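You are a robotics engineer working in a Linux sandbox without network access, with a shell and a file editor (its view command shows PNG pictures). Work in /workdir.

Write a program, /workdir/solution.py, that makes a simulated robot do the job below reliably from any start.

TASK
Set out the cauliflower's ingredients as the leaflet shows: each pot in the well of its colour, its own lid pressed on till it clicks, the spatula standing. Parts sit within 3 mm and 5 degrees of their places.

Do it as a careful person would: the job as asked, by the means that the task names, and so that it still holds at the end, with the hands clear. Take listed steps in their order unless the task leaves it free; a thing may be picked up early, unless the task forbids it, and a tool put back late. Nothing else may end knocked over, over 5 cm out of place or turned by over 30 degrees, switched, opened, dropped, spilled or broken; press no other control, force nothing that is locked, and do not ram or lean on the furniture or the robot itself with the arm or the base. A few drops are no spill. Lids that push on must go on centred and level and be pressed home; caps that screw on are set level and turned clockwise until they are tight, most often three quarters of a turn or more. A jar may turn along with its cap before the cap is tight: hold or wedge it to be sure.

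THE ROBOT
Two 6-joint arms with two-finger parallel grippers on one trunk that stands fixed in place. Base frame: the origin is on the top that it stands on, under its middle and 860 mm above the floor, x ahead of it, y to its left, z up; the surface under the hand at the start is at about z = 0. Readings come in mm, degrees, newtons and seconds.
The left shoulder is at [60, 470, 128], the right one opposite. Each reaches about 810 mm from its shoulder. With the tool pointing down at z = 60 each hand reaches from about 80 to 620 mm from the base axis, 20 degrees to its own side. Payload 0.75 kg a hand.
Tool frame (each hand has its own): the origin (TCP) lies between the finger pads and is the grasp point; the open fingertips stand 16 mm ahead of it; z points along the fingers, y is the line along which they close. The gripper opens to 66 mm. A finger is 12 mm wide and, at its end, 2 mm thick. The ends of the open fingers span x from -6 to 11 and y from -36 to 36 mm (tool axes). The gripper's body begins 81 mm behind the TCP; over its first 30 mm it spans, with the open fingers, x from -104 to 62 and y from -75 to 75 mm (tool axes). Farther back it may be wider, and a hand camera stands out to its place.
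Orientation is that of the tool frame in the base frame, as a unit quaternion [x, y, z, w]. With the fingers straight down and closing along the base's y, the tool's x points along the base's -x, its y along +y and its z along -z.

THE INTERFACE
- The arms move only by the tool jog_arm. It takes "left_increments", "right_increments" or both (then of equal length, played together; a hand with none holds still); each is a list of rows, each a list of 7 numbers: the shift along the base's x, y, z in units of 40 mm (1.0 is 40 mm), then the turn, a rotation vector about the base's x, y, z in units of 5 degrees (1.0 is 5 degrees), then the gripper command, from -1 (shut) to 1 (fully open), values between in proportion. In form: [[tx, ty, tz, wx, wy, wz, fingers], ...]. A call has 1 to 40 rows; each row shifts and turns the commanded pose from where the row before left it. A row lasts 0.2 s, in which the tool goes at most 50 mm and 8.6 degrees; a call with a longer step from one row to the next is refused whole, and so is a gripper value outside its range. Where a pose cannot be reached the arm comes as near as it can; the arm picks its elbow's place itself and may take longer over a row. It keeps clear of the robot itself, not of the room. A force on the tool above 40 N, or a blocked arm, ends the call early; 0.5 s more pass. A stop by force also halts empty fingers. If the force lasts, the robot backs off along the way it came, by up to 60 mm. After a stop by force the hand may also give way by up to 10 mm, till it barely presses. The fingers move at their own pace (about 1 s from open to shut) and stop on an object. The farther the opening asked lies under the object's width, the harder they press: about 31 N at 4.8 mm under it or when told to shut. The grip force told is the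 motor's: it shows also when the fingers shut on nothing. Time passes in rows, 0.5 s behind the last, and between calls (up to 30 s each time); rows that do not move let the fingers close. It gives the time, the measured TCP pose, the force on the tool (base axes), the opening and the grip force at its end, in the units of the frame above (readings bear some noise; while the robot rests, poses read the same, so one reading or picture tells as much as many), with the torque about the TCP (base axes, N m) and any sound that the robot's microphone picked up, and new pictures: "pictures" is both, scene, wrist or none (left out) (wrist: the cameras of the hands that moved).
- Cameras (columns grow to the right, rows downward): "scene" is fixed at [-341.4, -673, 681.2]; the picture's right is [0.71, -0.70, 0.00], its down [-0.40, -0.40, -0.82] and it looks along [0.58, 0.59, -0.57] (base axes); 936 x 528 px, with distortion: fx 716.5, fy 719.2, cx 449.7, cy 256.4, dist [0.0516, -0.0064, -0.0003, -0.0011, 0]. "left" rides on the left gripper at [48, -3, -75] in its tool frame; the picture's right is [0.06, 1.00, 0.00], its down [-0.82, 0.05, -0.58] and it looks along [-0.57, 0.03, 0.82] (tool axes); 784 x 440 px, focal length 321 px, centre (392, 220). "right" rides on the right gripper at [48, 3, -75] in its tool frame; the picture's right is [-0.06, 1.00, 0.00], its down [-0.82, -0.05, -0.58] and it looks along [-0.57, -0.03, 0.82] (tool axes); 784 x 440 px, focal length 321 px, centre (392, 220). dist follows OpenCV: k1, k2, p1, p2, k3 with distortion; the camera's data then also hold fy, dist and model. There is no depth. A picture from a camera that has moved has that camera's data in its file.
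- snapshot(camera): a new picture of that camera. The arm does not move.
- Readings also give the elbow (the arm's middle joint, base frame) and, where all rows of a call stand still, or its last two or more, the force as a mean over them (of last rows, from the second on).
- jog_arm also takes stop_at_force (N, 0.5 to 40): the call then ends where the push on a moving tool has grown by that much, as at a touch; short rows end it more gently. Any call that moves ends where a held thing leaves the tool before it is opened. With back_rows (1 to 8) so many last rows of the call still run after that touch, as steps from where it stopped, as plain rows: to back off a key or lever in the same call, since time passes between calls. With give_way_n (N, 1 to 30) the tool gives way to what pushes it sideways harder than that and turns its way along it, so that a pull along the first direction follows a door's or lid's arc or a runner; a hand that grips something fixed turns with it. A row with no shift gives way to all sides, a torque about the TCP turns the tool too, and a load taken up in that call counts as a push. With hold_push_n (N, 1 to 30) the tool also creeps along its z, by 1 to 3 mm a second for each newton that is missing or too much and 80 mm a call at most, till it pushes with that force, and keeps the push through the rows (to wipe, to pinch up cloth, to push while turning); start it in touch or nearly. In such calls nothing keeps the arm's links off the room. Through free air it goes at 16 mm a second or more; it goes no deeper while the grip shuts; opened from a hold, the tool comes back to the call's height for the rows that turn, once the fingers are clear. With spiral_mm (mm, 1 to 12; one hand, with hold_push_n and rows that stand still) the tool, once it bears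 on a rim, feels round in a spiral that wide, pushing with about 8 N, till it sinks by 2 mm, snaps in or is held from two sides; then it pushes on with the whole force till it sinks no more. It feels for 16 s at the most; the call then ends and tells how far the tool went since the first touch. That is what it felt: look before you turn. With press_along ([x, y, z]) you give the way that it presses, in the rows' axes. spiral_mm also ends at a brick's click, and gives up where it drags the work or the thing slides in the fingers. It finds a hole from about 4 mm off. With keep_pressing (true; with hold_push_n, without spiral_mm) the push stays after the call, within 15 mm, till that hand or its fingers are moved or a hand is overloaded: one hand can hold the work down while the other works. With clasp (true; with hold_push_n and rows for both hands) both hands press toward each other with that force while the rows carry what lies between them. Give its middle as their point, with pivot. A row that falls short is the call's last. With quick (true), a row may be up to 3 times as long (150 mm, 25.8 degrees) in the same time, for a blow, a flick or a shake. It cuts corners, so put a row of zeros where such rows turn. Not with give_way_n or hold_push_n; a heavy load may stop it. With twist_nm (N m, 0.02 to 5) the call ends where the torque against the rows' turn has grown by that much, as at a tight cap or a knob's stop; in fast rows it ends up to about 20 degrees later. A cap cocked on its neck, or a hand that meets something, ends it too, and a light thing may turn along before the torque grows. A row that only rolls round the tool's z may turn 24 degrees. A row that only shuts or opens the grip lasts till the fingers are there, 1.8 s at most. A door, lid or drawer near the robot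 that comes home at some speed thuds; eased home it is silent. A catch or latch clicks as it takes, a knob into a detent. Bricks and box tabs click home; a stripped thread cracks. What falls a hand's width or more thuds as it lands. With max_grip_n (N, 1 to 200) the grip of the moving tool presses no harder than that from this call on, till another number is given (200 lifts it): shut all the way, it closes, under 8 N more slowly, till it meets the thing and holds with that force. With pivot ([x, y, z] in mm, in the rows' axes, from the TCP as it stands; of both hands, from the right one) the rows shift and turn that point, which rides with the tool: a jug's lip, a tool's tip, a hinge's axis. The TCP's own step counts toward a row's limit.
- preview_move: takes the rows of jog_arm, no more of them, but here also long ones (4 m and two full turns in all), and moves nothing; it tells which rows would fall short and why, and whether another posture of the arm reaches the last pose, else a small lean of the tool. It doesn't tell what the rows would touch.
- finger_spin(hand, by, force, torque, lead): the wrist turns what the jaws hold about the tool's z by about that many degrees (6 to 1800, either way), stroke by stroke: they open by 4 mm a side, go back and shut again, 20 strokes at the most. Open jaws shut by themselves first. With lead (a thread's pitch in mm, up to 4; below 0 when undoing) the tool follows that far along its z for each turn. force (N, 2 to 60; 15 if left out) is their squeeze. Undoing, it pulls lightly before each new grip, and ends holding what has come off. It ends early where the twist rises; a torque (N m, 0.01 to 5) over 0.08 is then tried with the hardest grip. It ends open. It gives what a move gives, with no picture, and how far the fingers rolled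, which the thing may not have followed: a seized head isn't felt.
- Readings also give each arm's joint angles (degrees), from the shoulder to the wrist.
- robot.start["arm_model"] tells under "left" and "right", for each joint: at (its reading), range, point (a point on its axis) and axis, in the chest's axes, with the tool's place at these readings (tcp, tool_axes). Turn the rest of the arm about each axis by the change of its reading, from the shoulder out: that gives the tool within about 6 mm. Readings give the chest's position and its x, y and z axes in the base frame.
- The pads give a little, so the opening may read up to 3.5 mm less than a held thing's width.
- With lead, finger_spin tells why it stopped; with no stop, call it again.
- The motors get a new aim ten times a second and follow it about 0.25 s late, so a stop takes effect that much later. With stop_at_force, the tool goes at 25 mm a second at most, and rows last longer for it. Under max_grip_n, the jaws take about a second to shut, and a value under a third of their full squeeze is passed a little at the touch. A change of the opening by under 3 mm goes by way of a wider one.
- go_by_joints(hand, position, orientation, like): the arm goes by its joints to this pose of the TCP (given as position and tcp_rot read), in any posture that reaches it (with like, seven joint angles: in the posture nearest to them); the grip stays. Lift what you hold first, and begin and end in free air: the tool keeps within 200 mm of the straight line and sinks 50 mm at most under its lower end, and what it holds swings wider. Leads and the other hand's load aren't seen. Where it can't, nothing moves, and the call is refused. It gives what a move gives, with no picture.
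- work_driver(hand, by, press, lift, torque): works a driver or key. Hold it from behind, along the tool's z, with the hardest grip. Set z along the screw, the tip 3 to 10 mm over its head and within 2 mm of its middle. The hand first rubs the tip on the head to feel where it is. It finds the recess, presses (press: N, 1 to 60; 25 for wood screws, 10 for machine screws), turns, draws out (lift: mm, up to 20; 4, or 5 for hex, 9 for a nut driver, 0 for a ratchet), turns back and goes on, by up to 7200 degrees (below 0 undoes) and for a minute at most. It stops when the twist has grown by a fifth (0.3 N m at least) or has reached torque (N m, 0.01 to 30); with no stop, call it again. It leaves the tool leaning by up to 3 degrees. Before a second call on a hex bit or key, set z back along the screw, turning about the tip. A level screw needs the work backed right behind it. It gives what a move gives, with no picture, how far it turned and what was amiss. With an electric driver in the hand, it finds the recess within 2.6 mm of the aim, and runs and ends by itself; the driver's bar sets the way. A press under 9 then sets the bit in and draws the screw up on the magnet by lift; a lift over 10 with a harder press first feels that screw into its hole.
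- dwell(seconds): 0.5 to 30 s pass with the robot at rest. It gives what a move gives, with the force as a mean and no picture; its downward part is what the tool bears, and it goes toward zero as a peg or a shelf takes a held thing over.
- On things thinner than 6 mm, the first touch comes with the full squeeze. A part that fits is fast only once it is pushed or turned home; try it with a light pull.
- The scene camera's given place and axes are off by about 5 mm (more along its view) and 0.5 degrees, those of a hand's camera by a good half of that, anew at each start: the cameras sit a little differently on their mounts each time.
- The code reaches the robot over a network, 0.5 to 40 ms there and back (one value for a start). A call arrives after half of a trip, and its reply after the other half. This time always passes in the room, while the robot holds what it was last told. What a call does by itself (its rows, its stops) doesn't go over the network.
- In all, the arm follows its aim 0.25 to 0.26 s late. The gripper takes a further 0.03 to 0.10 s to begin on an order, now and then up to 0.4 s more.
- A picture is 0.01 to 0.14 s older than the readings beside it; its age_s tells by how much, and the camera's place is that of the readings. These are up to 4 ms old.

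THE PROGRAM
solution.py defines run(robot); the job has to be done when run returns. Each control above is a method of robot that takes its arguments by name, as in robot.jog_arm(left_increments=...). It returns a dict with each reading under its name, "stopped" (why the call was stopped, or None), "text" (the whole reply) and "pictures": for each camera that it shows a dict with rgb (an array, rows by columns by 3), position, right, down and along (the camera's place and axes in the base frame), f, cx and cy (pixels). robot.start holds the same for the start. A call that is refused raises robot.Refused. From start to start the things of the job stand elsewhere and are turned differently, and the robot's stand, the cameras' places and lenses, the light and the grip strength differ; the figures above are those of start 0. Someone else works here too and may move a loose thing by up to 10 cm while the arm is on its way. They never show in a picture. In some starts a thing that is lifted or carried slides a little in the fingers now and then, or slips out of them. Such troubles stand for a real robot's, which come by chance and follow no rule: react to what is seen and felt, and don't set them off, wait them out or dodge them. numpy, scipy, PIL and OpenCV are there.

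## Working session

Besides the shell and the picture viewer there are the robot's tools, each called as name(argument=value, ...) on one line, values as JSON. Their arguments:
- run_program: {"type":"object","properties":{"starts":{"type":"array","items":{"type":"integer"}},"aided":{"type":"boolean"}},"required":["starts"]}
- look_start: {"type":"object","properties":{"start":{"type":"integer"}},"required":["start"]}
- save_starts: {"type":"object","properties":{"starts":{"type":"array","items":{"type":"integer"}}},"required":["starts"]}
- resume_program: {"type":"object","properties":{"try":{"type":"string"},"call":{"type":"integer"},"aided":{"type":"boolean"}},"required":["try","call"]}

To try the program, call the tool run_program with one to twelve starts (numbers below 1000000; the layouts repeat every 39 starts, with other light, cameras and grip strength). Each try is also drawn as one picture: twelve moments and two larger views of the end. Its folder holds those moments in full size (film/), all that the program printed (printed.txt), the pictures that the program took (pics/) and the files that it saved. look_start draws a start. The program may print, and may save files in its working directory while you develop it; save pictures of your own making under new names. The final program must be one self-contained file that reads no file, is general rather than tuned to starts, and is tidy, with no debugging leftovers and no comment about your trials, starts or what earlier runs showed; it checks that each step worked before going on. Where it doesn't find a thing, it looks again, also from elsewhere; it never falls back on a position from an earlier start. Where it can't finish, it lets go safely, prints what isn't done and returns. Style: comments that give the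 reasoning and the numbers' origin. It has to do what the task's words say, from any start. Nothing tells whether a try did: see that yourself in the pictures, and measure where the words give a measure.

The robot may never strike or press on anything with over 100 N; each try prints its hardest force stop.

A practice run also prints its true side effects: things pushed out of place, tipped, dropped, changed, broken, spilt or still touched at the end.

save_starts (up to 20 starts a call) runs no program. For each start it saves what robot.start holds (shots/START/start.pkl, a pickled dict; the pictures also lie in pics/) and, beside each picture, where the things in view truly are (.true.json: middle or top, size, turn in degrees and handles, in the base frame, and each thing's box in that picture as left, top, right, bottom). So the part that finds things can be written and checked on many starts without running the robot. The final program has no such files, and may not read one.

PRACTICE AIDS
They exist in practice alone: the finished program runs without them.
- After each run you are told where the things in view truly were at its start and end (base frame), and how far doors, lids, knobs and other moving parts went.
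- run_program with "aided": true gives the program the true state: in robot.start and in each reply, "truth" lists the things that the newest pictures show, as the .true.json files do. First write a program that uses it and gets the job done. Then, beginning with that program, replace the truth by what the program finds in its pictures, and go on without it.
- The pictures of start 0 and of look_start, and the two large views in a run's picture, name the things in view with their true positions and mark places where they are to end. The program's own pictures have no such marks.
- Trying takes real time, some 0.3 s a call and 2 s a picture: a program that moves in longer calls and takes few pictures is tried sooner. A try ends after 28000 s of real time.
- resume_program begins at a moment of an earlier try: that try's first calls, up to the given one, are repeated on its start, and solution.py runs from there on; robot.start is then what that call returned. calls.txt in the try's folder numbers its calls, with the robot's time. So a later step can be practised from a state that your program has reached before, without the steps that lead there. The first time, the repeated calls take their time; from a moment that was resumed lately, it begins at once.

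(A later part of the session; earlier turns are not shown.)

```bash
cd /workdir && cat src/10_base.py src/20_vision.py
```

```text
"""Sets out the ingredient block: seven pots into their wells, their lids on, the spatula in.

The arms are soft and read their pose some degrees wrong, while a pot has 0.8 mm of room in its
well. So each hand first calibrates itself on the block's coloured rings, and every pick and
placement is then measured with the hand's camera and corrected before anything is touched.

Units are mm and radians. Positions are in the station frame unless noted: its origin lies on the
table under the block's middle, x points to the leaflet and y along the rows, to the orange well.
"""
import cv2
import numpy as np

cv2.setNumThreads(1)

DEG = np.pi / 180
EX, EY, EZ = np.eye(3)

# The kit, measured in calibrated hand-camera pictures.
BOARD = (130.0, 410.0, 12.0)        # half sizes in x and y, height of the top
BLOCK = (90.0, 155.0, 48.0)
WELLS = {                           # x, y, radius of what goes in
    "purple": (48, -116, 17), "teal": (48, -44, 22), "yellow": (48, 32, 22),
    "orange": (48, 112, 27), "green": (-40, -75, 17), "red": (-40, -4, 17),
    "blue": (-40, 75, 22), "pink": (-45, -132, 6)}
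COLOURS = [c for c in WELLS if c != "pink"]     # the leaflet's order: back row, then front row
RING = (1.8, 5.6)                   # a well's painted ring, beyond the radius of what goes in
WELL_FLOOR = 30.0
POT_HEIGHT, POT_WALL = 40.0, 3.0
LID_HEIGHT, LID_DISC = 16.0, 10.0   # a disc with a plug beneath it
LID_OVERHANG, LID_LABEL = 0.5, 0.722    # the label's radius is a share of the lid's


class Trouble(Exception):
    """A step did not work; the caller looks again and tries anew."""


def unit(v):
    return v / (np.linalg.norm(v, axis=-1, keepdims=True) + 1e-12)


def length(v):
    return float(np.linalg.norm(v))


def cross(a, b):
    """np.cross without its overhead, which would dominate the many small fits."""
    return a[..., [1, 2, 0]] * b[..., [2, 0, 1]] - a[..., [2, 0, 1]] * b[..., [1, 2, 0]]


def angle(a, b):
    return float(np.arccos(np.clip(unit(a) @ unit(b), -1, 1)))


def wrap(a):
    return (a + np.pi) % (2 * np.pi) - np.pi


def ramp(x, low, high):
    return np.clip((x - low) / (high - low), 0, 1)


def rotation(v):
    return cv2.Rodrigues(np.asarray(v, float))[0]


def rotvec(R):
    return cv2.Rodrigues(np.ascontiguousarray(R))[0].ravel()


def turn_onto(a, b):
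    """The least rotation that takes direction a to direction b."""
    return rotation(unit(cross(a, b)) * angle(a, b))


def spokes(axis, count):
    """Evenly spread unit vectors square to the axis."""
    first = unit(cross(axis, EX if abs(axis[0]) < 0.8 else EY))
    a = np.arange(count)[:, None] * 2 * np.pi / count
    return np.cos(a) * first + np.sin(a) * cross(axis, first)


class Pose:
    """A rigid frame; @ chains frames or maps points out of the frame."""

    def __init__(self, p=(0, 0, 0), R=np.eye(3)):
        self.p, self.R = np.asarray(p, float), R

    def __matmul__(self, other):
        if isinstance(other, Pose):
            return Pose(self.p + self.R @ other.p, self.R @ other.R)
        return np.asarray(other, float) @ self.R.T + self.p

    def __add__(self, shift):
        return Pose(self.p + shift, self.R)

    @property
    def axis(self):
        return self.R[:, 2]

    def inverse(self):
        return Pose(-self.R.T @ self.p, self.R.T)

    def nudged(self, step):
        """Shifted by step[:3] and turned about its own origin by step[3:]."""
        return Pose(self.p + step[:3], rotation(step[3:]) @ self.R)

    def step_to(self, other):
        return np.r_[other.p - self.p, rotvec(other.R @ self.R.T)]


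def well_centre(colour, z=BLOCK[2]):
    return np.array([*WELLS[colour][:2], z], float)


def ground(point):
    """Height of the surface under a point: block, board or table."""
    for half_x, half_y, top in (BLOCK, BOARD):
        if abs(point[0]) < half_x and abs(point[1]) < half_y:
            return top
    return 0.0


# ---------------------------------------------------------------------------------- pictures

# Hue (degrees), its half range, and the least saturation, after white balance. Yellow and orange
# need a high saturation because the board and the walnut have the same hues.
PAINT = {"purple": (272, 26, 0.26), "teal": (182, 24, 0.30), "yellow": (54, 14, 0.48),
         "orange": (27, 12, 0.60), "green": (115, 35, 0.26), "red": (0, 14, 0.48),
         "blue": (222, 18, 0.36), "pink": (333, 20, 0.17)}
# The rings' colours under neutral light, against which a camera's cast is measured.
NEUTRAL = {"purple": (123, 83, 166), "teal": (49, 139, 146), "green": (84, 153, 80),
           "blue": (58, 95, 182), "red": (184, 66, 62)}

# A finger in the tool frame, y counted outward from half the opening; triangulated from pictures
# of the open and the shut gripper. First its three clean silhouette edges, each with the side on
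# which the background lies, then the corners of its blade and of its root.
FINGER_EDGES = [((9.1, 1.5, 15.5), (18.1, 22, -30), (1, 1, 1)),
                ((9.1, 0, 15.5), (-0.7, 0, 15.5), (0, -1, 0)),
                ((-0.7, 0, 15.5), (-17.6, 4.7, -30), (-1, -1, 0))]
FINGER_HULLS = [np.array(corners, float) for corners in (
    [(9.1, 0, 15.5), (9.1, 1.5, 15.5), (-0.7, 0, 15.5), (-0.7, 1.5, 15.5),
     (20.5, 4, -42), (20.5, 27.5, -42), (-28, 7, -58), (-28, 30, -58)],
    [(21, 4, -38), (21, 33, -38), (27, 4, -47), (27, 33, -47), (28, 4, -60), (28, 33, -60)])]


def paint_share(rgb, colour):
    """How surely (0 to 1) each pixel shows the given paint, a white label or a black finger."""
    hue, sat, value = cv2.split(cv2.cvtColor(rgb, cv2.COLOR_RGB2HSV))
    if colour == "white":
        return ramp(sat, 0.32, 0.2) * ramp(value, 70, 110)
    if colour == "black":
        return ramp(value, 110, 70)
    middle, half, least = PAINT[colour]
    off = np.abs((hue - middle + 180) % 360 - 180)
    return (ramp(off, half + 4, half - 4) * ramp(sat, least - 0.07, least + 0.07)
            * ramp(sat * value, 14, 28))


class View:
    """A hand camera's picture with the camera's pose (axes: right, down, along)."""

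    def __init__(self, picture, pose, balance):
        self.rgb = cv2.GaussianBlur(np.asarray(picture["rgb"], np.uint8), (0, 0), 0.6)
        self.focal, self.centre = picture["f"], np.array([picture["cx"], picture["cy"]])
        self.pose, self.balance = pose, balance
        self.clear = np.zeros(self.rgb.shape[:2], np.uint8)
        self.clear[4:-4, 4:-4] = 1

    def project(self, points):
        local = (points - self.pose.p) @ self.pose.R
        return local[..., :2] / np.maximum(local[..., 2:], 1.0) * self.focal + self.centre

    def scale(self, point):
        """Pixels per mm at a point."""
        return self.focal / max((point - self.pose.p) @ self.pose.axis, 1.0)

    def on_level(self, pixel, z):
        ray = self.pose.R @ np.r_[(pixel - self.centre) / self.focal, 1]
        return self.pose.p + ray * (z - self.pose.p[2]) / min(ray[2], -0.05)

    def colours(self, pixels=None):
        rgb = self.rgb
        if pixels is not None:
            rgb = cv2.remap(rgb, pixels.astype(np.float32), None, cv2.INTER_LINEAR)
        return rgb * self.balance.astype(np.float32)

    def shows(self, pixels, mask=None):
        mask = self.clear if mask is None else mask
        column, row = np.clip(np.round(pixels), 0, np.array(mask.shape[::-1]) - 1).astype(int).T
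        return mask[row, column] > 0

    def cover(self, mask, points, margin):
        """Blanks the convex body with these corners in the mask."""
        if np.min((points - self.pose.p) @ self.pose.axis) > 2:
            hull = cv2.convexHull(np.round(self.project(points)).astype(np.int32))
            cv2.fillConvexPoly(mask, hull, 0)
            cv2.polylines(mask, [hull], True, 0, 2 * margin + 1)

    def blobs(self, colour, mask):
        """Middle (pixels) and convex outline of each patch of a paint."""
        patch = ((paint_share(self.colours(), colour) > 0.5) & (mask > 0)).astype(np.uint8)
        patch = cv2.morphologyEx(patch, cv2.MORPH_CLOSE, np.ones((3, 3), np.uint8))
        for contour in cv2.findContours(patch, cv2.RETR_EXTERNAL, cv2.CHAIN_APPROX_SIMPLE)[0]:
            hull = cv2.convexHull(contour)
            m = cv2.moments(hull)
            if m["m00"] > 60:
                yield np.array([m["m10"], m["m01"]]) / m["m00"], hull

    def edges(self, points, tangents, outward, colour, reach, mask=None, crease=0.0):
        """Seeks the paint's border across each model edge point, within reach pixels.

        A crease may have the same paint on both sides. Gives for the points in view: the point,
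        the offset's gradient by the point's position, the offset in pixels and the edge's quality.
        """
        pixels = self.project(points)
        seen = self.shows(pixels, mask)
        points, pixels, tangents, outward = (a[seen] for a in (points, pixels, tangents, outward))
        contrast = (0.8 - 0.45 * (crease + np.zeros(len(seen))))[seen, None]
        if not len(points):
            return points, points, np.zeros(0), np.zeros(0)
        normal = unit(self.project(points + 0.1 * tangents) - pixels)[:, ::-1] * [1, -1]
        side = np.sum(normal * (self.project(points + 0.1 * outward) - pixels), 1, keepdims=True)
        normal *= np.where(side < 0, -1, 1)
        steps = np.arange(-reach - 2.5, reach + 2.6, 0.5)
        rgb = self.colours(pixels[:, None] + normal[:, None] * steps[:, None])
        share = paint_share(rgb, colour)
        inside = np.maximum(share[:, :-8], share[:, 2:-6])
        outside = np.minimum(share[:, 8:], share[:, 6:-2])
        jump = np.linalg.norm(rgb[:, 6:-2] - rgb[:, 2:-6], axis=2)
        border = np.clip(inside - contrast * outside, 0, 1)
        steps, each = steps[4:-4], np.arange(len(points))
        best = 1 + np.argmax((border * jump / (1 + (steps / (reach + 1)) ** 2))[:, 1:-1], 1)
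        before, at, after = (jump[each, best + k] for k in (-1, 0, 1))
        peak = np.clip((after - before) / (2 * np.maximum(2 * at - before - after, 1e-3)), -1, 1)
        quality = ramp(border[each, best], 0.15, 0.6) * ramp(at, 8, 24)
        depth = np.maximum((points - self.pose.p) @ self.pose.axis, 1.0)
        slant = np.sum(normal * (pixels - self.centre), 1) / self.focal
        gradient = np.c_[normal, -slant] @ self.pose.R.T * (self.focal / depth)[:, None]
        return points, gradient, steps[best] + 0.5 * peak, quality


def robust_step(edges, pivot, spread, pull, reach):
    """One outlier-proof least-squares step of a rigid model towards its measured edges.

    spread is the expected error of each of the six coordinates and pull the step back to the
    expected pose. Gives the step and the information that the edges alone hold.
    """
    points, gradient, offset, quality = (np.concatenate(a) for a in zip(*edges))
    J = np.hstack([gradient, cross(points - pivot, gradient)])
    prior, step = 1 / np.asarray(spread) ** 2, np.zeros(6)
    tolerance = max(0.6, reach / 4)
    for widen in (2, 1, 1):
        weight = quality / (1 + ((offset - J @ step) / (tolerance * widen)) ** 2) / tolerance ** 2
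        information = (J.T * weight) @ J
        step = np.linalg.solve(information + np.diag(prior), J.T @ (weight * offset) + prior * pull)
    return step, information


def agreement(edges, tolerance=1.3):
    """For each edge point, how well (0 to 1) the picture bears it out."""
    return np.concatenate([quality * ramp(np.abs(offset), 1.6 * tolerance, 0.6 * tolerance)
                           for _, _, offset, quality in edges])


def fit_rings(view, spread, hidden=(), reaches=(8, 4, 2, 2)):
    """Fits the block's rings; hidden lists the corners of bodies that stand in the way.

    Gives the camera's pose, the information on it and the number of rings that fit well.
    """
    mask = view.clear.copy()
    for corners in hidden:
        view.cover(mask, corners, 4)
    expected, radial = view.pose, spokes(EZ, 48)

    def measure(reach):
        return [view.edges(well_centre(c) + (WELLS[c][2] + RING[1]) * radial, cross(EZ, radial),
                           radial, c, reach, mask) for c in WELLS]

    for reach in reaches:
        # Moving the camera is the same as moving the block the opposite way about the camera.
        step, information = robust_step(measure(reach), view.pose.p, spread,
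                                        -view.pose.step_to(expected), reach)
        view.pose = view.pose.nudged(-step)
    count = sum(min(1.0, agreement([e]).sum() / 30) for e in measure(2) if len(e[0]))
    fitted, view.pose = view.pose, expected
    return fitted, information, count


def find_block(view):
    """The camera's pose in the station frame, from a view whose own pose is only roughly level.

    Any two patches of different paints propose a place for the block; the proposal that meets
    most other patches is then made exact on the rings. None if no block is in the picture.
    """
    patches = []
    for colour in COLOURS:
        for middle, hull in view.blobs(colour, view.clear):
            point = view.on_level(middle, BLOCK[2])
            radius = np.sqrt(cv2.contourArea(hull) / np.pi) / view.scale(point)
            if 0.55 < radius / (WELLS[colour][2] + RING[1]) < 1.4:
                patches.append((complex(*WELLS[colour][:2]), complex(*point[:2]), middle))
    wells, places = (np.array([p[k] for p in patches]) for k in (0, 1))
    best = (4, None)
    for i in range(len(patches)):
        for j in np.flatnonzero(wells[:i] != wells[i]):
            turn = (places[i] - places[j]) / (wells[i] - wells[j])
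            miss = np.abs(places[i] + turn * (wells - wells[i]) - places)
            merit = np.sum(ramp(miss, 20, 8))
            if 0.8 < abs(turn) < 1.25 and merit > best[0]:
                best = (merit, np.flatnonzero(miss < 14))
    if best[1] is None:
        return None
    points = np.array([[wells[i].real, wells[i].imag, BLOCK[2]] for i in best[1]])
    matrix = np.array([[view.focal, 0, view.centre[0]], [0, view.focal, view.centre[1]], [0, 0, 1]])
    solved, turn, shift = cv2.solvePnP(points, np.array([patches[i][2] for i in best[1]]), matrix,
                                       None, flags=cv2.SOLVEPNP_SQPNP)
    if not solved:
        return None
    rough, view.pose = view.pose, Pose(shift.ravel(), rotation(turn.ravel())).inverse()
    pose, _, count = fit_rings(view, [30] * 3 + [0.1] * 3, reaches=(10, 8, 6, 4, 2, 2))
    view.pose = rough
    return pose if count > 3.8 and pose.p[2] > BLOCK[2] else None


def colour_cast(view):
    """Channel gains that bring the rings in a well-placed view to their neutral colours."""
    ratios = []
    for colour, neutral in NEUTRAL.items():
        pixels = view.project(well_centre(colour) + (WELLS[colour][2] + np.mean(RING)) * spokes(EZ, 36))
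        pixels = pixels[view.shows(pixels)]
        if len(pixels) > 12:
            seen = np.median(view.colours(pixels[None])[0], 0) / view.balance
            ratios.append(np.log(np.array(neutral) / np.maximum(seen, 1)))
    # Glare greys every ring; over rings of opposite hues that cancels, and the cast remains.
    if len(ratios) < 4:
        return None
    cast = np.mean(ratios, 0)
    return cast - cast.mean()


def fit_fingers(view, width):
    """Where the open fingers are in a view whose pose is given in the tool frame.

    Gives the camera's true place in the tool frame, or None if the edges do not fit.
    """
    share = np.linspace(0.1, 0.9, 14)[:, None]
    lines = [(((np.array(a) + share * np.subtract(b, a)) + [0, width / 2, 0]) * [1, side, 1],
              np.tile(unit(np.subtract(b, a)) * [1, side, 1], (len(share), 1)),
              np.tile(np.multiply(out, [1, side, 1]), (len(share), 1)))
             for a, b, out in FINGER_EDGES for side in (-1, 1)]
    given = view.pose
    for reach in (36, 24, 12, 6, 3, 3):
        edges = [view.edges(*line, "black", reach) for line in lines]
        step, _ = robust_step(edges, view.pose.p, [6] * 3 + [1e-5] * 3,
                              -view.pose.step_to(given), reach)
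        view.pose = view.pose + -step[:3]
    return view.pose.p if agreement(edges, 2.0).mean() > 0.5 else None
```

```bash
cd /workdir && cat src/30_arm.py src/40_parts.py
```

```text
# -------------------------------------------------------------------------------------- arms

DOWN = np.diag([-1.0, 1.0, -1.0])   # fingers down, camera on the robot's side
FULL_OPENING = 66.0
# Half the dead band that friction gives each joint, from the readings' lag behind the commands.
FRICTION = np.array([0.25, 0.70, 0.55, 0.12, 0.15, 0.20]) * DEG
# Expected size of each calibration figure: six joint zeros, sag of shoulder and elbow, shift of
# the arm's base, shift and turn of the tool. The task's description gives their order.
CALIBRATION_SPREAD = np.r_[np.array([1, 1, 1, 2.5, 2.5, 2.5, 0.4, 0.4]) * DEG,
                           [1.0] * 3, [0.8] * 3, [0.4 * DEG] * 3]
# What that model leaves unexplained in a camera's pose.
MODEL_SCATTER = np.r_[[0.35] * 3, [0.07 * DEG] * 3]


def about_z(a):
    c, s = np.cos(a), np.sin(a)
    return np.array([[c, -s, 0], [s, c, 0], [0, 0, 1]])


def about_y(a):
    c, s = np.cos(a), np.sin(a)
    return np.array([[c, 0, s], [0, 1, 0], [-s, 0, c]])


def quaternion_matrix(q):
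    v, w = np.array(q[:3], float), q[3]
    return rotation(unit(v) * 2 * np.arctan2(length(v), w))


class Linkage:
    """An arm's nominal kinematics in the base frame: waist, shoulder, elbow and a ball wrist."""

    def __init__(self, start, side):
        model, used = start["arm_model"][side], [0, 1, 3, 4, 5, 6]     # the third joint is fixed
        at, point, axis = (np.array(model[key], float)[used] for key in ("at", "point", "axis"))
        self.limits = np.array(model["range"])[used] * DEG
        self.shoulder = point[1] + start["chest position"]
        upper, self.fore = point[2] - point[1], length(point[4] - point[2])
        self.upper, self.hand = length(upper), length(model["tcp"] - point[4])
        self.crank = np.arctan2(cross(EZ, upper) @ axis[1], upper[2]) - at[1] * DEG
        self.sense = np.sign([axis[0, 2], 1, 1, axis[3] @ (point[4] - point[2]), 1,
                              axis[5] @ (model["tcp"] - point[4])])

    def forward(self, q):
        """The tool's pose, and a point and the direction of each joint's axis."""
        a = q * self.sense
        waist = about_z(a[0])
        elbow = self.shoulder + waist @ about_y(a[1] + self.crank)[:, 2] * self.upper
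        fore = waist @ about_y(a[1] + a[2]) @ about_z(a[3])
        wrist = elbow + fore[:, 2] * self.fore
        R = fore @ about_y(a[4]) @ about_z(a[5])
        axes = np.array([EZ, waist[:, 1], waist[:, 1], fore[:, 2], fore[:, 1], R[:, 2]])
        return (Pose(wrist + R[:, 2] * self.hand, R),
                np.array([self.shoulder, self.shoulder, elbow, wrist, wrist, wrist]),
                axes * self.sense[:, None])

    def inverse(self, pose):
        """Joint angles with the elbow up, and by how much the wrist stays within reach."""
        w = pose.p - pose.axis * self.hand - self.shoulder
        spare = self.upper + self.fore - length(w)
        d = np.clip(length(w), 50, self.upper + self.fore - 0.01)
        waist, lean = np.arctan2(w[1], w[0]), np.arctan2(np.hypot(w[0], w[1]), w[2])
        gap = self.upper ** 2 - self.fore ** 2
        shoulder = lean - np.arccos((d * d + gap) / (2 * d * self.upper)) - self.crank
        fore = lean + np.arccos((d * d - gap) / (2 * d * self.fore))
        M = (about_z(waist) @ about_y(fore)).T @ pose.R
        return self.sense * [waist, shoulder, fore - shoulder, np.arctan2(M[1, 2], M[0, 2]),
                             np.arccos(np.clip(M[2, 2], -1, 1)), np.arctan2(M[2, 1], -M[2, 0])], spare


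class Calibration:
    """Where the robot stands in the station, and how each arm differs from its readings."""

    def __init__(self):
        self.base = Pose()
        self.arms, self.sightings = [], []

    def solve(self, rounds=1):
        """Least squares over all camera poses that the rings have given so far."""
        n = len(CALIBRATION_SPREAD)
        for _ in range(rounds):
            H = np.diag(np.r_[1e-6, 1e-6, 1e-2, np.tile(CALIBRATION_SPREAD ** -2, len(self.arms))])
            g = -H @ np.concatenate([np.zeros(3)] + [arm.figures for arm in self.arms])
            for arm, q, mount, seen, weight in self.sightings:
                camera, own = arm.camera_jacobian(q, mount)
                J, first = np.zeros((6, len(g))), 3 + n * self.arms.index(arm)
                J[0, 0] = J[1, 1] = 1
                J[:, 2] = np.r_[cross(EZ, camera.p - self.base.p), EZ]
                J[:, first:first + n] = own
                miss = camera.step_to(seen)
                if rounds == 1:     # once roughly solved, a sighting far off is an outlier
                    weight = weight / (1 + miss @ weight @ miss / 30)
                H += J.T @ weight @ J
                g += J.T @ weight @ miss
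            step = np.linalg.solve(H, g)
            self.base = self.base.nudged(np.r_[step[:2], 0, 0, 0, step[2]])
            for k, arm in enumerate(self.arms):
                arm.figures = arm.figures + step[3 + n * k:3 + n * (k + 1)]

    def add(self, arm, mount, seen, information, rounds=1):
        # Edge points are not independent of each other, hence the factor on their scatter.
        scatter = 4 * np.linalg.inv(information + 1e-6 * np.eye(6)) + np.diag(MODEL_SCATTER ** 2)
        self.sightings.append((arm, arm.q, mount, seen, np.linalg.inv(scatter)))
        self.solve(rounds)


class Arm:
    """One arm with its camera. It takes and gives true tool poses in the station frame."""

    def __init__(self, robot, side, calibration):
        self.robot, self.side, self.calibration = robot, side, calibration
        calibration.arms.append(self)
        self.linkage = Linkage(robot.start, side)
        self.figures = np.zeros(len(CALIBRATION_SPREAD))
        self.camera_shift, self.balance = np.zeros(3), np.ones(3)
        self.local = np.zeros(6)            # what the last picture added to the calibrated pose
        self.opening = FULL_OPENING         # as commanded
        self.read(robot.start)
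        self.reset_aim()

    def read(self, reply):
        self.reply = reply
        self.reading = Pose(reply[self.side + "_position"],
                            quaternion_matrix(reply[self.side + "_tcp_rot"]))
        self.q = self.linkage.inverse(self.reading)[0]
        self.width = reply[self.side + "_width"]
        self.force = self.calibration.base.R @ reply[self.side + "_force"]

    def reset_aim(self):
        """Takes the command to lie on the reading, as it does at the start and after a stop."""
        self.aim, self.aim_q = self.reading, self.q
        self.bias, self.drag = np.zeros(6), np.zeros(6)

    # ---- kinematics

    def levers(self, q):
        """The weight's levers on shoulder and elbow, each as a share of the link's length."""
        fore = np.sin(q[1] + q[2])
        return np.array([0, np.sin(q[1] + self.linkage.crank) + 0.6 * fore, fore, 0, 0, 0])

    def joint_errors(self, q):
        return self.figures[:6] + self.levers(q) * np.r_[0, self.figures[6:8], 0, 0, 0]

    def ends(self):
        """The calibrated frames before the first joint and behind the last."""
        return (self.calibration.base @ Pose(self.figures[8:11]),
                Pose(self.figures[11:14], rotation(self.figures[14:17])))

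    def pose_at(self, q):
        root, tool = self.ends()
        return root @ self.linkage.forward(q + self.joint_errors(q))[0] @ tool

    def joints_for(self, pose):
        root, tool = self.ends()
        q, spare = self.linkage.inverse(root.inverse() @ pose @ tool.inverse())
        return q - self.joint_errors(q), spare

    def camera_jacobian(self, q, mount):
        """The camera's pose, and its derivative by the calibration figures."""
        root, tool = self.ends()
        flange, points, axes = self.linkage.forward(q + self.joint_errors(q))
        flange, points, axes = root @ flange, root @ points, axes @ root.R.T
        camera = flange @ tool @ mount
        joints = np.hstack([cross(axes, camera.p - points), axes])
        zero = np.zeros((3, 3))
        return camera, np.vstack([
            joints, (joints * self.levers(q)[:, None])[1:3], np.hstack([root.R.T, zero]),
            np.hstack([flange.R.T, zero]),
            np.hstack([cross(flange.R.T, camera.p - flange.p), flange.R.T])]).T

    @property
    def pose(self):
        return self.pose_at(self.q).nudged(self.local)

    @property
    def shoulder(self):
        return self.calibration.base @ self.linkage.shoulder

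    def bearing(self, point):
        """Direction in which the arm stretches towards a point."""
        return np.arctan2(*(point - self.shoulder)[1::-1])

    def ease(self, pose):
        """How far (radians) the pose stays from joint limits and singularities; below 0: out."""
        q, spare = self.joints_for(pose)
        limits = self.linkage.limits
        return min(np.min(q - limits[:, 0]) - 4 * DEG, np.min(limits[:, 1] - q) - 4 * DEG,
                   q[4] - 18 * DEG, 125 * DEG - abs(q[3]), 110 * DEG - abs(q[0]),
                   (spare - 8) * DEG)

    # ---- moving

    def send(self, aims, picture=False, **options):
        """Plays commanded base-frame poses, one a row. Gives why it stopped early, or None."""
        rows, last = [], self.aim
        for aim in aims:
            step = last.step_to(aim)
            # A row takes 50 mm and 8.6 degrees at most, in units of 40 mm and 5 degrees.
            count = int(max(length(step[:3]) / 48, length(step[3:]) / (8.3 * DEG))) + 1
            row = np.r_[step[:3] / 40, step[3:] / (5 * DEG)] / count
            rows += [row.tolist() + [2 * self.opening / FULL_OPENING - 1]] * count
            last = aim
        self.heard = ""
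        for first in range(0, len(rows), 40):
            if picture and first + 40 >= len(rows):
                options["pictures"] = "wrist"
            self.read(self.robot.jog_arm(**{self.side + "_increments": rows[first:first + 40]},
                                         **options))
            self.heard += self.reply["text"].lower()
            if self.reply["stopped"]:
                self.reset_aim()
                return self.reply["stopped"]
        self.aim = last
        return None

    def follow(self, path, rest=1, free=True, picture=False, **options):
        """Takes the tool through true poses, one a row, and lets it rest for some rows.

        Each joint is commanded ahead by its friction, in the direction in which it last moved.
        After a move through free air, what still misses is learnt as a bias for the next one.
        """
        aims = []
        for pose in path:
            q = self.joints_for(pose.nudged(-self.local))[0]
            self.drag = np.clip(self.drag + (q - self.aim_q) / (0.25 * DEG), -1, 1)
            self.aim_q = q
            aims.append(self.linkage.forward(q + FRICTION * self.drag + self.bias)[0])
        stopped = self.send(aims + aims[-1:] * rest, picture, **options)
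        if free and not stopped:
            self.bias = self.bias + np.clip(self.aim_q - self.q, -2.5 * DEG, 2.5 * DEG)
            self.aim_q = self.q
        return stopped

    @property
    def goal(self):
        """The true pose that the arm was last told to take."""
        return self.pose_at(self.aim_q).nudged(self.local)

    def line(self, start, end, stride):
        step = start.step_to(end)
        count = int(max(length(step[:3]) / stride, length(step[3:]) / (stride * 0.25 * DEG))) + 1
        return [start.nudged(step * k / count) for k in range(1, count + 1)]

    def arc(self, start, end, stride):
        """A path that swings about the shoulder and turns the hand the way its wrist allows."""
        def polar(pose):
            bearing = self.bearing(pose.p - pose.axis * self.linkage.hand)
            heading = np.arctan2(-pose.R[0, 1], pose.R[1, 1])
            heading = bearing + wrap(heading - bearing)
            return (np.array([self.bearing(pose.p), length((pose.p - self.shoulder)[:2]),
                              pose.p[2], heading]), about_z(-heading) @ pose.R)

        (a, lean), (b, last_lean) = polar(start), polar(end)
        turn = rotvec(last_lean @ lean.T)
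        span = max(length([(b[0] - a[0]) * max(a[1], b[1]), b[1] - a[1], b[2] - a[2]]),
                   np.hypot(b[3] - a[3], length(turn)) / (0.17 * DEG))
        count = int(span / stride) + 1
        path = []
        for share in np.arange(1, count + 1) / count:
            bearing, radius, z, heading = a + share * (b - a)
            p = self.shoulder + radius * np.array([np.cos(bearing), np.sin(bearing), 0])
            path.append(Pose([p[0], p[1], z], about_z(heading) @ rotation(share * turn) @ lean))
        return path

    # ---- looking

    def mount(self, picture):
        """The camera's pose in the tool frame."""
        axes = np.column_stack([picture[key] for key in ("right", "down", "along")])
        u, _, v = np.linalg.svd(axes)
        return self.reading.inverse() @ Pose(picture["position"], u @ v) + self.camera_shift

    def view(self):
        """The picture of the last call, or a new one, placed by the calibration alone."""
        if self.side not in self.reply["pictures"]:
            self.read(self.robot.snapshot(camera=self.side))
        picture = self.reply["pictures"][self.side]
        mount, hand = self.mount(picture), self.pose_at(self.q)
        view = View(picture, hand @ mount, self.balance)
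        view.mount = mount
        for side in (-1, 1):
            for hull in FINGER_HULLS:
                view.cover(view.clear, hand @ ((hull + [0, self.width / 2, 0]) * [1, side, 1]), 4)
        return view


# ------------------------------------------------------------------------------------- parts


def upright(top, axis=EZ):
    """The pose of a round part whose top lies at a point."""
    return Pose(top, turn_onto(EZ, axis) if axis[2] > -0.999 else DOWN)


class Part:
    """A pot or a lid. Its frame lies in the middle of its top, with z out of the top."""

    def __init__(self, kind, colour):
        self.kind, self.colour, self.name = kind, colour, f"{colour} {kind}"
        is_lid = kind == "lid"
        self.radius = WELLS[colour][2] + LID_OVERHANG * is_lid
        self.height = LID_HEIGHT if is_lid else POT_HEIGHT
        self.side = LID_DISC if is_lid else POT_HEIGHT      # height of the full-width cylinder
        self.home = upright(well_centre(colour, WELL_FLOOR + POT_HEIGHT + LID_DISC * is_lid))
        self.pose, self.placed = None, False
        self.sightings = []     # views that show it where it now is
        rim = spokes(EZ, 20)
        self.shape = np.vstack([rim * self.radius, rim * self.radius - self.side * EZ]
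                               + [rim * (self.radius - 4) - self.height * EZ] * is_lid)

    def middle(self, pose=None):
        return (pose or self.pose) @ (-self.height / 2 * EZ)

    def resting(self, middle, axis):
        """The pose with this axis that stands on whatever surface is under its lowest point."""
        pose = upright(middle + axis * self.height / 2, axis)
        corners = pose @ self.shape
        return pose + EZ * max(ground(c) - c[2] for c in corners[corners[:, 2] < corners[:, 2].min() + 1])

    def edges(self, view, pose, reach, mask=None):
        """Measures the outline, the rim, and the label's or the filling's border."""
        axis, r, eye = pose.axis, self.radius, view.pose.p - pose.p
        out = spokes(axis, 40)
        along, facing = cross(axis, out), out @ eye > r
        top_seen, foot_seen = axis @ eye > 0, axis @ eye < -self.side
        chamfer = 0.5 * (self.kind == "lid")
        sets = []
        for depth, seen, way in ((chamfer, top_seen, axis), (self.side, foot_seen, -axis)):
            keep = facing | seen
            outward = out if seen else np.tile(way, (len(out), 1))
            sets.append((r * out[keep] - depth * axis, along[keep], outward[keep], facing[keep] & seen))
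        if top_seen:
            # Beyond a pot's far inner edge lies its inner wall, which shows no clear border.
            keep = (out @ eye > r - POT_WALL) | (self.kind == "lid")
            inner = r * LID_LABEL if self.kind == "lid" else r - POT_WALL
            sets.append((inner * out[keep], along[keep], -out[keep], np.zeros(keep.sum())))
        level = eye - (eye @ axis) * axis
        if length(level) > 1.3 * r:
            depths = np.arange(3, self.side - 1, 4)[:, None] * axis
            for sign in (-1, 1):
                flank = rotation(sign * np.arccos(r / length(level)) * axis) @ unit(level)
                sets.append((r * flank - depths, np.tile(axis, (len(depths), 1)),
                             np.tile(flank, (len(depths), 1)), np.zeros(len(depths))))
        points, tangents, outward, crease = (np.concatenate(a) for a in zip(*sets))
        return view.edges(pose.p + points, tangents, outward, self.colour, reach, mask, crease)

    def face_agreement(self, view, pose):
        """How well the end that faces the camera looks as it should; None if it is edge-on."""
        eye = unit(view.pose.p - pose.p)
        steep = eye @ pose.axis
        if abs(steep) < 0.35 or (self.kind == "pot" and 0 < steep < 0.7):
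            return None
        centre = pose.p if steep > 0 else pose.p - self.height * pose.axis
        if self.kind == "pot" and steep > 0:    # the filling shows behind the near rim
            centre = centre + 0.3 * self.radius * (eye - steep * pose.axis)
        pixels = view.project(centre + spokes(pose.axis, 12) * self.radius
                              * (0.6 if self.kind == "lid" else 0.3))
        pixels = pixels[view.shows(pixels)]
        if len(pixels) < 6:
            return None
        rgb = view.colours(pixels[None])
        painted = paint_share(rgb, self.colour).mean()
        if steep < 0:
            return painted
        if self.kind == "lid":
            return min(1.0, 1.2 * paint_share(rgb, "white").mean())
        return 0.8 if self.colour == "yellow" else 1 - painted      # butter is yellow itself

    def fit(self, views, pose, shift, turn, reach_mm):
        """Fits the pose to the views, expecting it to be off by about shift and turn."""
        expected, spread = pose, np.r_[np.ones(3) * shift, np.ones(3) * turn]
        for share in (1, 0.6, 0.3, 0, 0):
            reaches = [int(max(2, min(share * reach_mm * v.scale(pose.p), 30))) for v in views]
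            edges = [self.edges(v, pose, reach) for v, reach in zip(views, reaches)]
            pose = pose.nudged(robust_step(edges, pose.p, spread, pose.step_to(expected),
                                           max(reaches))[0])
        return pose

    def merit(self, views, pose):
        """The share of the part's looks that the views bear out; little if little is in view."""
        found, faces = [], []
        for view in views:
            tolerance = max(1.0, 0.45 * view.scale(pose.p))
            found.append(agreement([self.edges(view, pose, int(2 + tolerance))], tolerance))
            faces.append(self.face_agreement(view, pose))
        found, faces = np.concatenate(found), [f for f in faces if f is not None]
        return found.sum() / max(len(found) + 4, 55) * (0.4 + 0.6 * np.mean(faces or [0.8]))

    def in_sight(self, view, pose=None):
        """The share of the part that lies in the view's clear area."""
        return view.shows(view.project((pose or self.pose) @ self.shape)).mean()

    def settled(self, views, pose):
        """The pose made exact if the part evidently stands or lies flat on a surface."""
        axis = pose.axis
        if abs(axis[2]) > np.cos(8 * DEG):
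            axis, turn = EZ * np.sign(axis[2]), 1e-4
        elif self.kind == "pot" and abs(axis[2]) < np.sin(8 * DEG):
            axis, turn = unit(axis * [1, 1, 0]), np.array([1e-4, 1e-4, 0.1])
        else:
            return pose
        flat = self.resting(self.middle(pose), axis)
        if abs(self.middle(flat)[2] - self.middle(pose)[2]) > 6:
            return pose
        flat = self.fit(views, flat, np.array([4, 4, 0.3]), turn, 3)
        return flat if self.merit(views, flat) > self.merit(views, pose) - 0.06 else pose

    def postures(self):
        """Axes from which to start fitting: upright, leaning, lying and upside down."""
        ring = spokes(EZ, 8)
        leaning = [unit(0.7 * way + EZ) for way in ring[::2]]
        return [EZ] + leaning + (list(ring) if self.kind == "pot" else []) + [-EZ]


def on_table(point):
    """Whether a point lies where parts can be: short of leaflet and wall, hob and bowl."""
    far = 215 if abs(point[1]) < 200 else 330
    return -330 < point[0] < far and -560 < point[1] < 520


def identify(candidates, views, view, pixel):
    """Which of the parts, in which pose, best explains a patch of paint: merit, part, pose."""
    tries = []
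    for part in candidates:
        for axis in part.postures():
            middle = view.on_level(pixel, 20)
            for _ in range(2):
                middle = view.on_level(pixel, part.middle(part.resting(middle, axis))[2])
            pose = part.resting(middle, axis)
            pose = part.fit([view], pose, np.array([10, 10, 6]), 0.3, 8)
            tries.append((part.merit([view], pose), part, pose))
    tries.sort(key=lambda t: -t[0])
    judged = []
    for first, part, pose in tries[:5]:
        if first > 0.6 * tries[0][0]:
            seen = [v for v in views if v is view or part.in_sight(v, pose) > 0.7]
            pose = part.settled(seen, part.fit(seen, pose, 6, 0.2, 6))
            low = (pose @ part.shape)[:, 2].min()
            floats = min(abs(low - z) for z in (0, BOARD[2], BLOCK[2])) > 7
            judged.append((part.merit(seen, pose) - 0.15 * floats - 0.04 * (pose.axis[2] < -0.5),
                           part, pose))
    return max(judged, key=lambda t: t[0], default=(0, None, None))


def detect(parts, colour, views):
    """Seeks the loose parts of a colour in the views. Gives {part: (merit, pose)}."""
    own = [p for p in parts if p.colour == colour]
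    loose = [p for p in own if not p.placed]
    patches = []
    for view in views:
        mask = view.clear.copy()
        view.cover(mask, well_centre(colour) + (WELLS[colour][2] + RING[1]) * spokes(EZ, 20), 2)
        for part in own:
            if part.placed:
                view.cover(mask, part.pose @ part.shape, 3)
        for pixel, hull in view.blobs(colour, mask):
            point = view.on_level(pixel, 25)
            size = np.sqrt(cv2.contourArea(hull) / np.pi) / view.scale(point) / WELLS[colour][2]
            if on_table(point) and 0.55 < size < 2.2:
                rim = hull[:, 0] + 4 * unit(hull[:, 0] - pixel)
                patches.append((view.shows(rim, mask).mean() ** 4 * min(size, 1) ** 2
                                * np.sqrt(view.scale(point)), view, pixel))
    found = {}
    for _, view, pixel in sorted(patches, key=lambda p: -p[0])[:10]:
        if any(merit > 0.6 and length(view.project(part.middle(pose)) - pixel)
               < part.radius * view.scale(pose.p) for part, (merit, pose) in found.items()):
            continue
        merit, part, pose = identify(loose, views, view, pixel)
        if merit > max(0.4, found.get(part, (0,))[0]):
            found[part] = (merit, pose)
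    if len(found) == 2:
        worse, better = sorted(found, key=lambda p: found[p][0])
        if length(worse.middle(found[worse][1]) - better.middle(found[better][1])) < worse.radius:
            del found[worse]
    return found
```

```bash
cd /workdir && cat src/50_plan.py
```

```text
# ---------------------------------------------------------------------------------- planning

# What stands about the board, measured in the station frame and kept out of with a margin.
# Boxes: middle, half sizes. Upright cylinders: x, y, radius, top.
FIXED_BOXES = np.array([[0, 0, 0, *BOARD], [0, 0, 0, *BLOCK],
                        [115, 635, 0, 150, 140, 76],        # hob
                        [115, 490, 184, 55, 40, 20],        # the pan's handle
                        [-45, -530, 0, 75, 22, 16]], float)     # teaspoon
FIXED_POSTS = np.array([[115, 635, 130, 208], [105, -535, 86, 82],      # pan, bowl
                        [85, -370, 14, 34]], float)                     # the spatula's holder
LEAFLET = (192.0, 220.0, 270.0, 27 * DEG)   # foot, half width, top, lean


def box_points(x, y, z, step):
    """Points on the edges and faces of a box given by its three ranges."""
    axes = [np.linspace(low, high, int(np.ceil((high - low) / step)) + 1) for low, high in (x, y, z)]
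    grid = np.stack(np.meshgrid(*axes), -1).reshape(-1, 3)
    return grid[np.any((grid == grid.min(0)) | (grid == grid.max(0)), 1)]


def with_margin(points, margin):
    return np.c_[points, np.zeros(len(points)) + margin]


# The hand in the tool frame as points with the room each wants: rail, camera, bracket, wrist.
HAND_BODY = with_margin(np.vstack([
    box_points((-32, 32), (-75, 75), (-111, -75), 22), box_points((38, 56), (-16, 16), (-90, -68), 18),
    box_points((40, 63), (-16, 16), (-111, -82), 30), box_points((-104, -40), (-24, 24), (-160, -104), 30),
    box_points((-34, 34), (-34, 34), (-230, -135), 48)]), 5)
FINGER_POINTS = np.vstack([
    with_margin((1 - s) * FINGER_HULLS[0][:4] + s * FINGER_HULLS[0][[4, 5, 6, 7]], 1.5 + 3 * s)
    for s in np.linspace(0, 1, 8)] + [with_margin(FINGER_HULLS[1], 4)])


def hand_points(opening):
    finger = FINGER_POINTS + [0, opening / 2, 0, 0]
    return np.vstack([finger, finger * [1, -1, 1, 1], HAND_BODY])


def outside(*gaps):
    """Distance from a body, given the distances beyond each pair of its faces."""
    gaps = np.array(gaps)
    return np.linalg.norm(np.maximum(gaps, 0), axis=0) + np.minimum(gaps.max(0), 0)


class Room:
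    """Everything that a hand has to keep clear of, as things stand now."""

    def __init__(self, calibration, parts, without=()):
        stand = [[*calibration.base.p[:2], 52, 90], [*calibration.base.p[:2], 34, 400]]
        for arm in calibration.arms:    # each arm's foot plate and waist
            stand += [[*arm.shoulder[:2], 108, 24], [*arm.shoulder[:2], 68, 160]]
        self.posts = np.vstack([FIXED_POSTS, stand])
        known = [p for p in parts if p.pose is not None and p not in without]
        self.middles = np.array([p.middle() for p in known]).reshape(-1, 3)
        self.axes = np.array([p.pose.axis for p in known]).reshape(-1, 3)
        self.sizes = np.array([(p.radius + 1, p.height / 2) for p in known]).reshape(-1, 2)

    def distance(self, points):
        x, y, z = points.T[:, :, None]
        b, c = FIXED_BOXES.T, self.posts.T
        foot, half, top, lean = LEAFLET
        gaps = [z, outside(abs(x - b[0]) - b[3], abs(y - b[1]) - b[4], abs(z - b[2]) - b[5]),
                outside(np.hypot(x - c[0], y - c[1]) - c[2], z - c[3]),
                outside((foot - x) * np.cos(lean) + z * np.sin(lean), abs(y) - half, z - top)]
        offset = points[:, None] - self.middles
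        along = np.sum(offset * self.axes, 2)
        across = np.sqrt(np.maximum(np.sum(offset ** 2, 2) - along ** 2, 0))
        gaps.append(outside(across - self.sizes[:, 0], abs(along) - self.sizes[:, 1]))
        return np.hstack(gaps).min(1)

    def clearance(self, pose, points):
        """The least spare room of tool-frame points with margins."""
        return float(np.min(self.distance(pose @ points[:, :3]) - points[:, 3]))

    def route(self, arm, end, points, stride):
        """A path from the arm's pose to the end: up, round the shoulder and down, as low as safe."""
        start = arm.pose
        lows = [(pose @ points[:, :3])[:, 2].min() for pose in (start, end)]
        need = min(6, self.clearance(start, points) - 1, self.clearance(end, points) - 1)
        ease = min(0, arm.ease(start), arm.ease(end)) - 2 * DEG
        best = (-np.inf, None)
        # The lowest level passes over a loose pot on the board even if it has been moved.
        for level in (64, 92, 120, 155, 200, 250):
            for pull in (0, 40, 90):
                a, b = (pose + EZ * max(0, level - low)
                        + pull * unit((arm.shoulder - pose.p) * [1, 1, 0])
                        for pose, low in zip((start, end), lows))
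                over = arm.arc(a, b, stride)
                path = arm.line(start, a, stride * 0.7) + over + arm.line(b, end, stride * 0.7)
                if min(arm.ease(pose) for pose in path) < ease:
                    continue
                spare = min(min(self.clearance(pose, points) for pose in path) - need,
                            min(self.clearance(pose, points) for pose in over) - 6)
                if spare >= 0:
                    return path
                best = max(best, (spare, path), key=lambda t: t[0])
        if best[0] < -8:
            raise Trouble("no clear way for the arm")
        return best[1]


class Grip:
    """A way to hold a part: the fingers close across it, the tool pitched against its axis.

    A positive pitch leans the tool to its camera's side, as an arm that reaches out does.
    """

    def __init__(self, arm, part, pitch):
        self.arm, self.part, self.pitch = arm, part, pitch
        # Where the pads' middle meets the part's axis. A lid is held with the fingertips just
        # short of its disc's underside, a pot so that they stay above the block at the end.
        pad, depth = ((3.5, 0, 11), 4.5) if part.kind == "lid" else ((3, 0, 8), 10)
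        if abs(pitch) > 30 * DEG and part.kind == "pot":
            pad, depth = (3, 0, 9), 14
        R = about_y(np.pi + pitch)
        self.held = Pose(pad + depth * R[:, 2], R)      # the part in the tool frame
        self.opening = min(FULL_OPENING, 2 * part.radius + 16)

    def hands(self, pose, count=16):
        """Tool poses for the part's pose, all round its axis; level closing lines come first."""
        level = cross(EZ, pose.axis)
        first = unit(level) if length(level) > 0.05 else EY
        first = unit(first - (first @ pose.axis) * pose.axis)
        frame = np.column_stack([cross(first, pose.axis), first, pose.axis])
        back = self.held.inverse()
        return [Pose(pose.p, frame @ about_z(k * 2 * np.pi / count)) @ back for k in range(count)]

    def strain(self, hand):
        """How awkward a tool pose is for the arm; inf if it or the lift from it is out of reach."""
        ease = min(self.arm.ease(hand), self.arm.ease(hand + 25 * EZ))
        if ease < 0 or hand.axis[2] > -0.45:
            return np.inf
        heading = np.arctan2(-hand.R[0, 1], hand.R[1, 1])
        return (0.25 * wrap(heading - self.arm.bearing(hand.p)) ** 2 + 8 * hand.R[2, 1] ** 2
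                + 1.5 * (1 + hand.axis[2]) + 0.8 * ramp(ease, 14 * DEG, 0) ** 2)

    def best_hand(self, room, pose, count=16):
        """The least awkward clear tool pose that holds the part at this pose: cost, tool pose."""
        points, best = hand_points(self.opening), (np.inf, None)
        for strain, hand in sorted(((self.strain(h), h) for h in self.hands(pose, count)),
                                   key=lambda t: t[0]):
            if strain >= best[0]:
                break
            spare = room.clearance(hand, points)
            if spare >= 0:
                away = room.clearance(hand + -20 * hand.axis, points)
                if away >= 0:
                    cost = strain + 0.6 * ramp(spare, 3, 0) + 0.5 * ramp(away, 14, 0)
                    best = min(best, (cost, hand), key=lambda t: t[0])
        return best


class Planner:
    """Chooses the next carry of a part: to its place, or to a spot from which it can get there."""

    # Pitches at which a part is fitted into its place, and at which it is only put down.
    FITTING = np.array([0, 8, 16, 24, -8]) * DEG
    STANDING = np.array([0, 8, 16, 24, -8, -16, -24, 34, -34, 44, -44, 52, -52]) * DEG
    TURNING = np.array([90, -90, 75, -75, 105, -105, 120, -120, 135, -135, 62, -62]) * DEG

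    def __init__(self, arms, room, part):
        self.arms, self.room, self.part = arms, room, part
        self.fits = {}

    def picks(self, pose, pitches):
        """All grips that can take the part from this pose, best first: cost, grip, tool pose."""
        found = []
        for arm in self.arms:
            if length(pose.p - arm.shoulder) < 760:
                for pitch in pitches:
                    grip = Grip(arm, self.part, pitch)
                    cost, hand = grip.best_hand(self.room, pose)
                    if hand is not None:
                        found.append((cost, grip, hand))
        return sorted(found, key=lambda t: t[0])

    def direct(self, pose):
        """The best single carry from this pose to the part's place, or None."""
        plans = []
        for cost, grip, hand in self.picks(pose, self.FITTING):
            key = (grip.arm, grip.pitch)
            if key not in self.fits:
                self.fits[key] = grip.best_hand(self.room, self.part.home, 24)
            if self.fits[key][1] is not None:
                plans.append((cost + self.fits[key][0] + 1.5 * abs(grip.pitch),
                              (grip, hand, self.fits[key][1], None)))
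        return min(plans, key=lambda t: t[0])[1] if plans else None

    def spots(self, radius, towards):
        """Free flat spots, roomy ones near a point first."""
        grid = np.array([(x, y, ground((x, y))) for x in range(-220, 111, 15)
                         for y in range(-330, 331, 15)], float)
        wells = np.array(list(WELLS.values()), float)
        free = np.min(np.linalg.norm(grid[:, None, :2] - wells[:, :2], axis=2) - wells[:, 2], 1) - 2
        for half_x, half_y, _ in (BOARD, BLOCK):
            free = np.minimum(free, abs(outside(abs(grid[:, 0]) - half_x, abs(grid[:, 1]) - half_y)))
        around = np.min([self.room.distance(grid + (radius + reach) * way + 15 * EZ) - 15
                         for way in spokes(EZ, 8) for reach in (0, 16)], 0)
        cost = np.linalg.norm(grid - towards, axis=1) / 200 + ramp(free - radius, 14, 3) - around / 8
        good = np.flatnonzero((free > radius + 3) & (around > -9))
        chosen = []
        for spot in grid[good[np.argsort(cost[good])]]:
            if all(length(spot - other) > 25 for other in chosen):
                chosen.append(spot)
        return chosen

    def relay(self, picks, poses, leads_on):
        """The first of the poses at which a pick can put the part down to good purpose."""
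        for pose in poses:
            plans = []
            for cost, grip, hand in picks[:8]:
                more, down = grip.best_hand(self.room, pose)
                if down is not None:
                    plans.append((cost + more, (grip, hand, down, pose)))
            if plans and leads_on(pose):
                return min(plans, key=lambda t: t[0])[1]
        return None

    def plan(self):
        """Gives the grip, the tool's poses at both ends, and the spot (None: the part's place)."""
        part = self.part
        plan = self.direct(part.pose)
        picks = [] if plan else self.picks(part.pose, self.STANDING)
        if picks:
            foot = part.radius - 3 * (part.kind == "lid")
            near = (part.pose.p + part.home.p) / 2
            plan = self.relay(picks, [part.resting(s, EZ) for s in self.spots(foot, near)], self.direct)
        if not plan and part.kind == "pot":
            # Too far from upright for one swing of the hand: lay it where the hand has room.
            plan = self.relay(
                self.picks(part.pose, self.TURNING),
                (part.resting(s, way) for s in self.spots(28, part.pose.p)[:30] for way in spokes(EZ, 8)),
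                lambda pose: any(cost < 1.6 for cost, _, _ in self.picks(pose, self.STANDING[-4:])))
        if not plan:
            raise Trouble(f"no way to take the {part.name} from where it is")
        return plan
```

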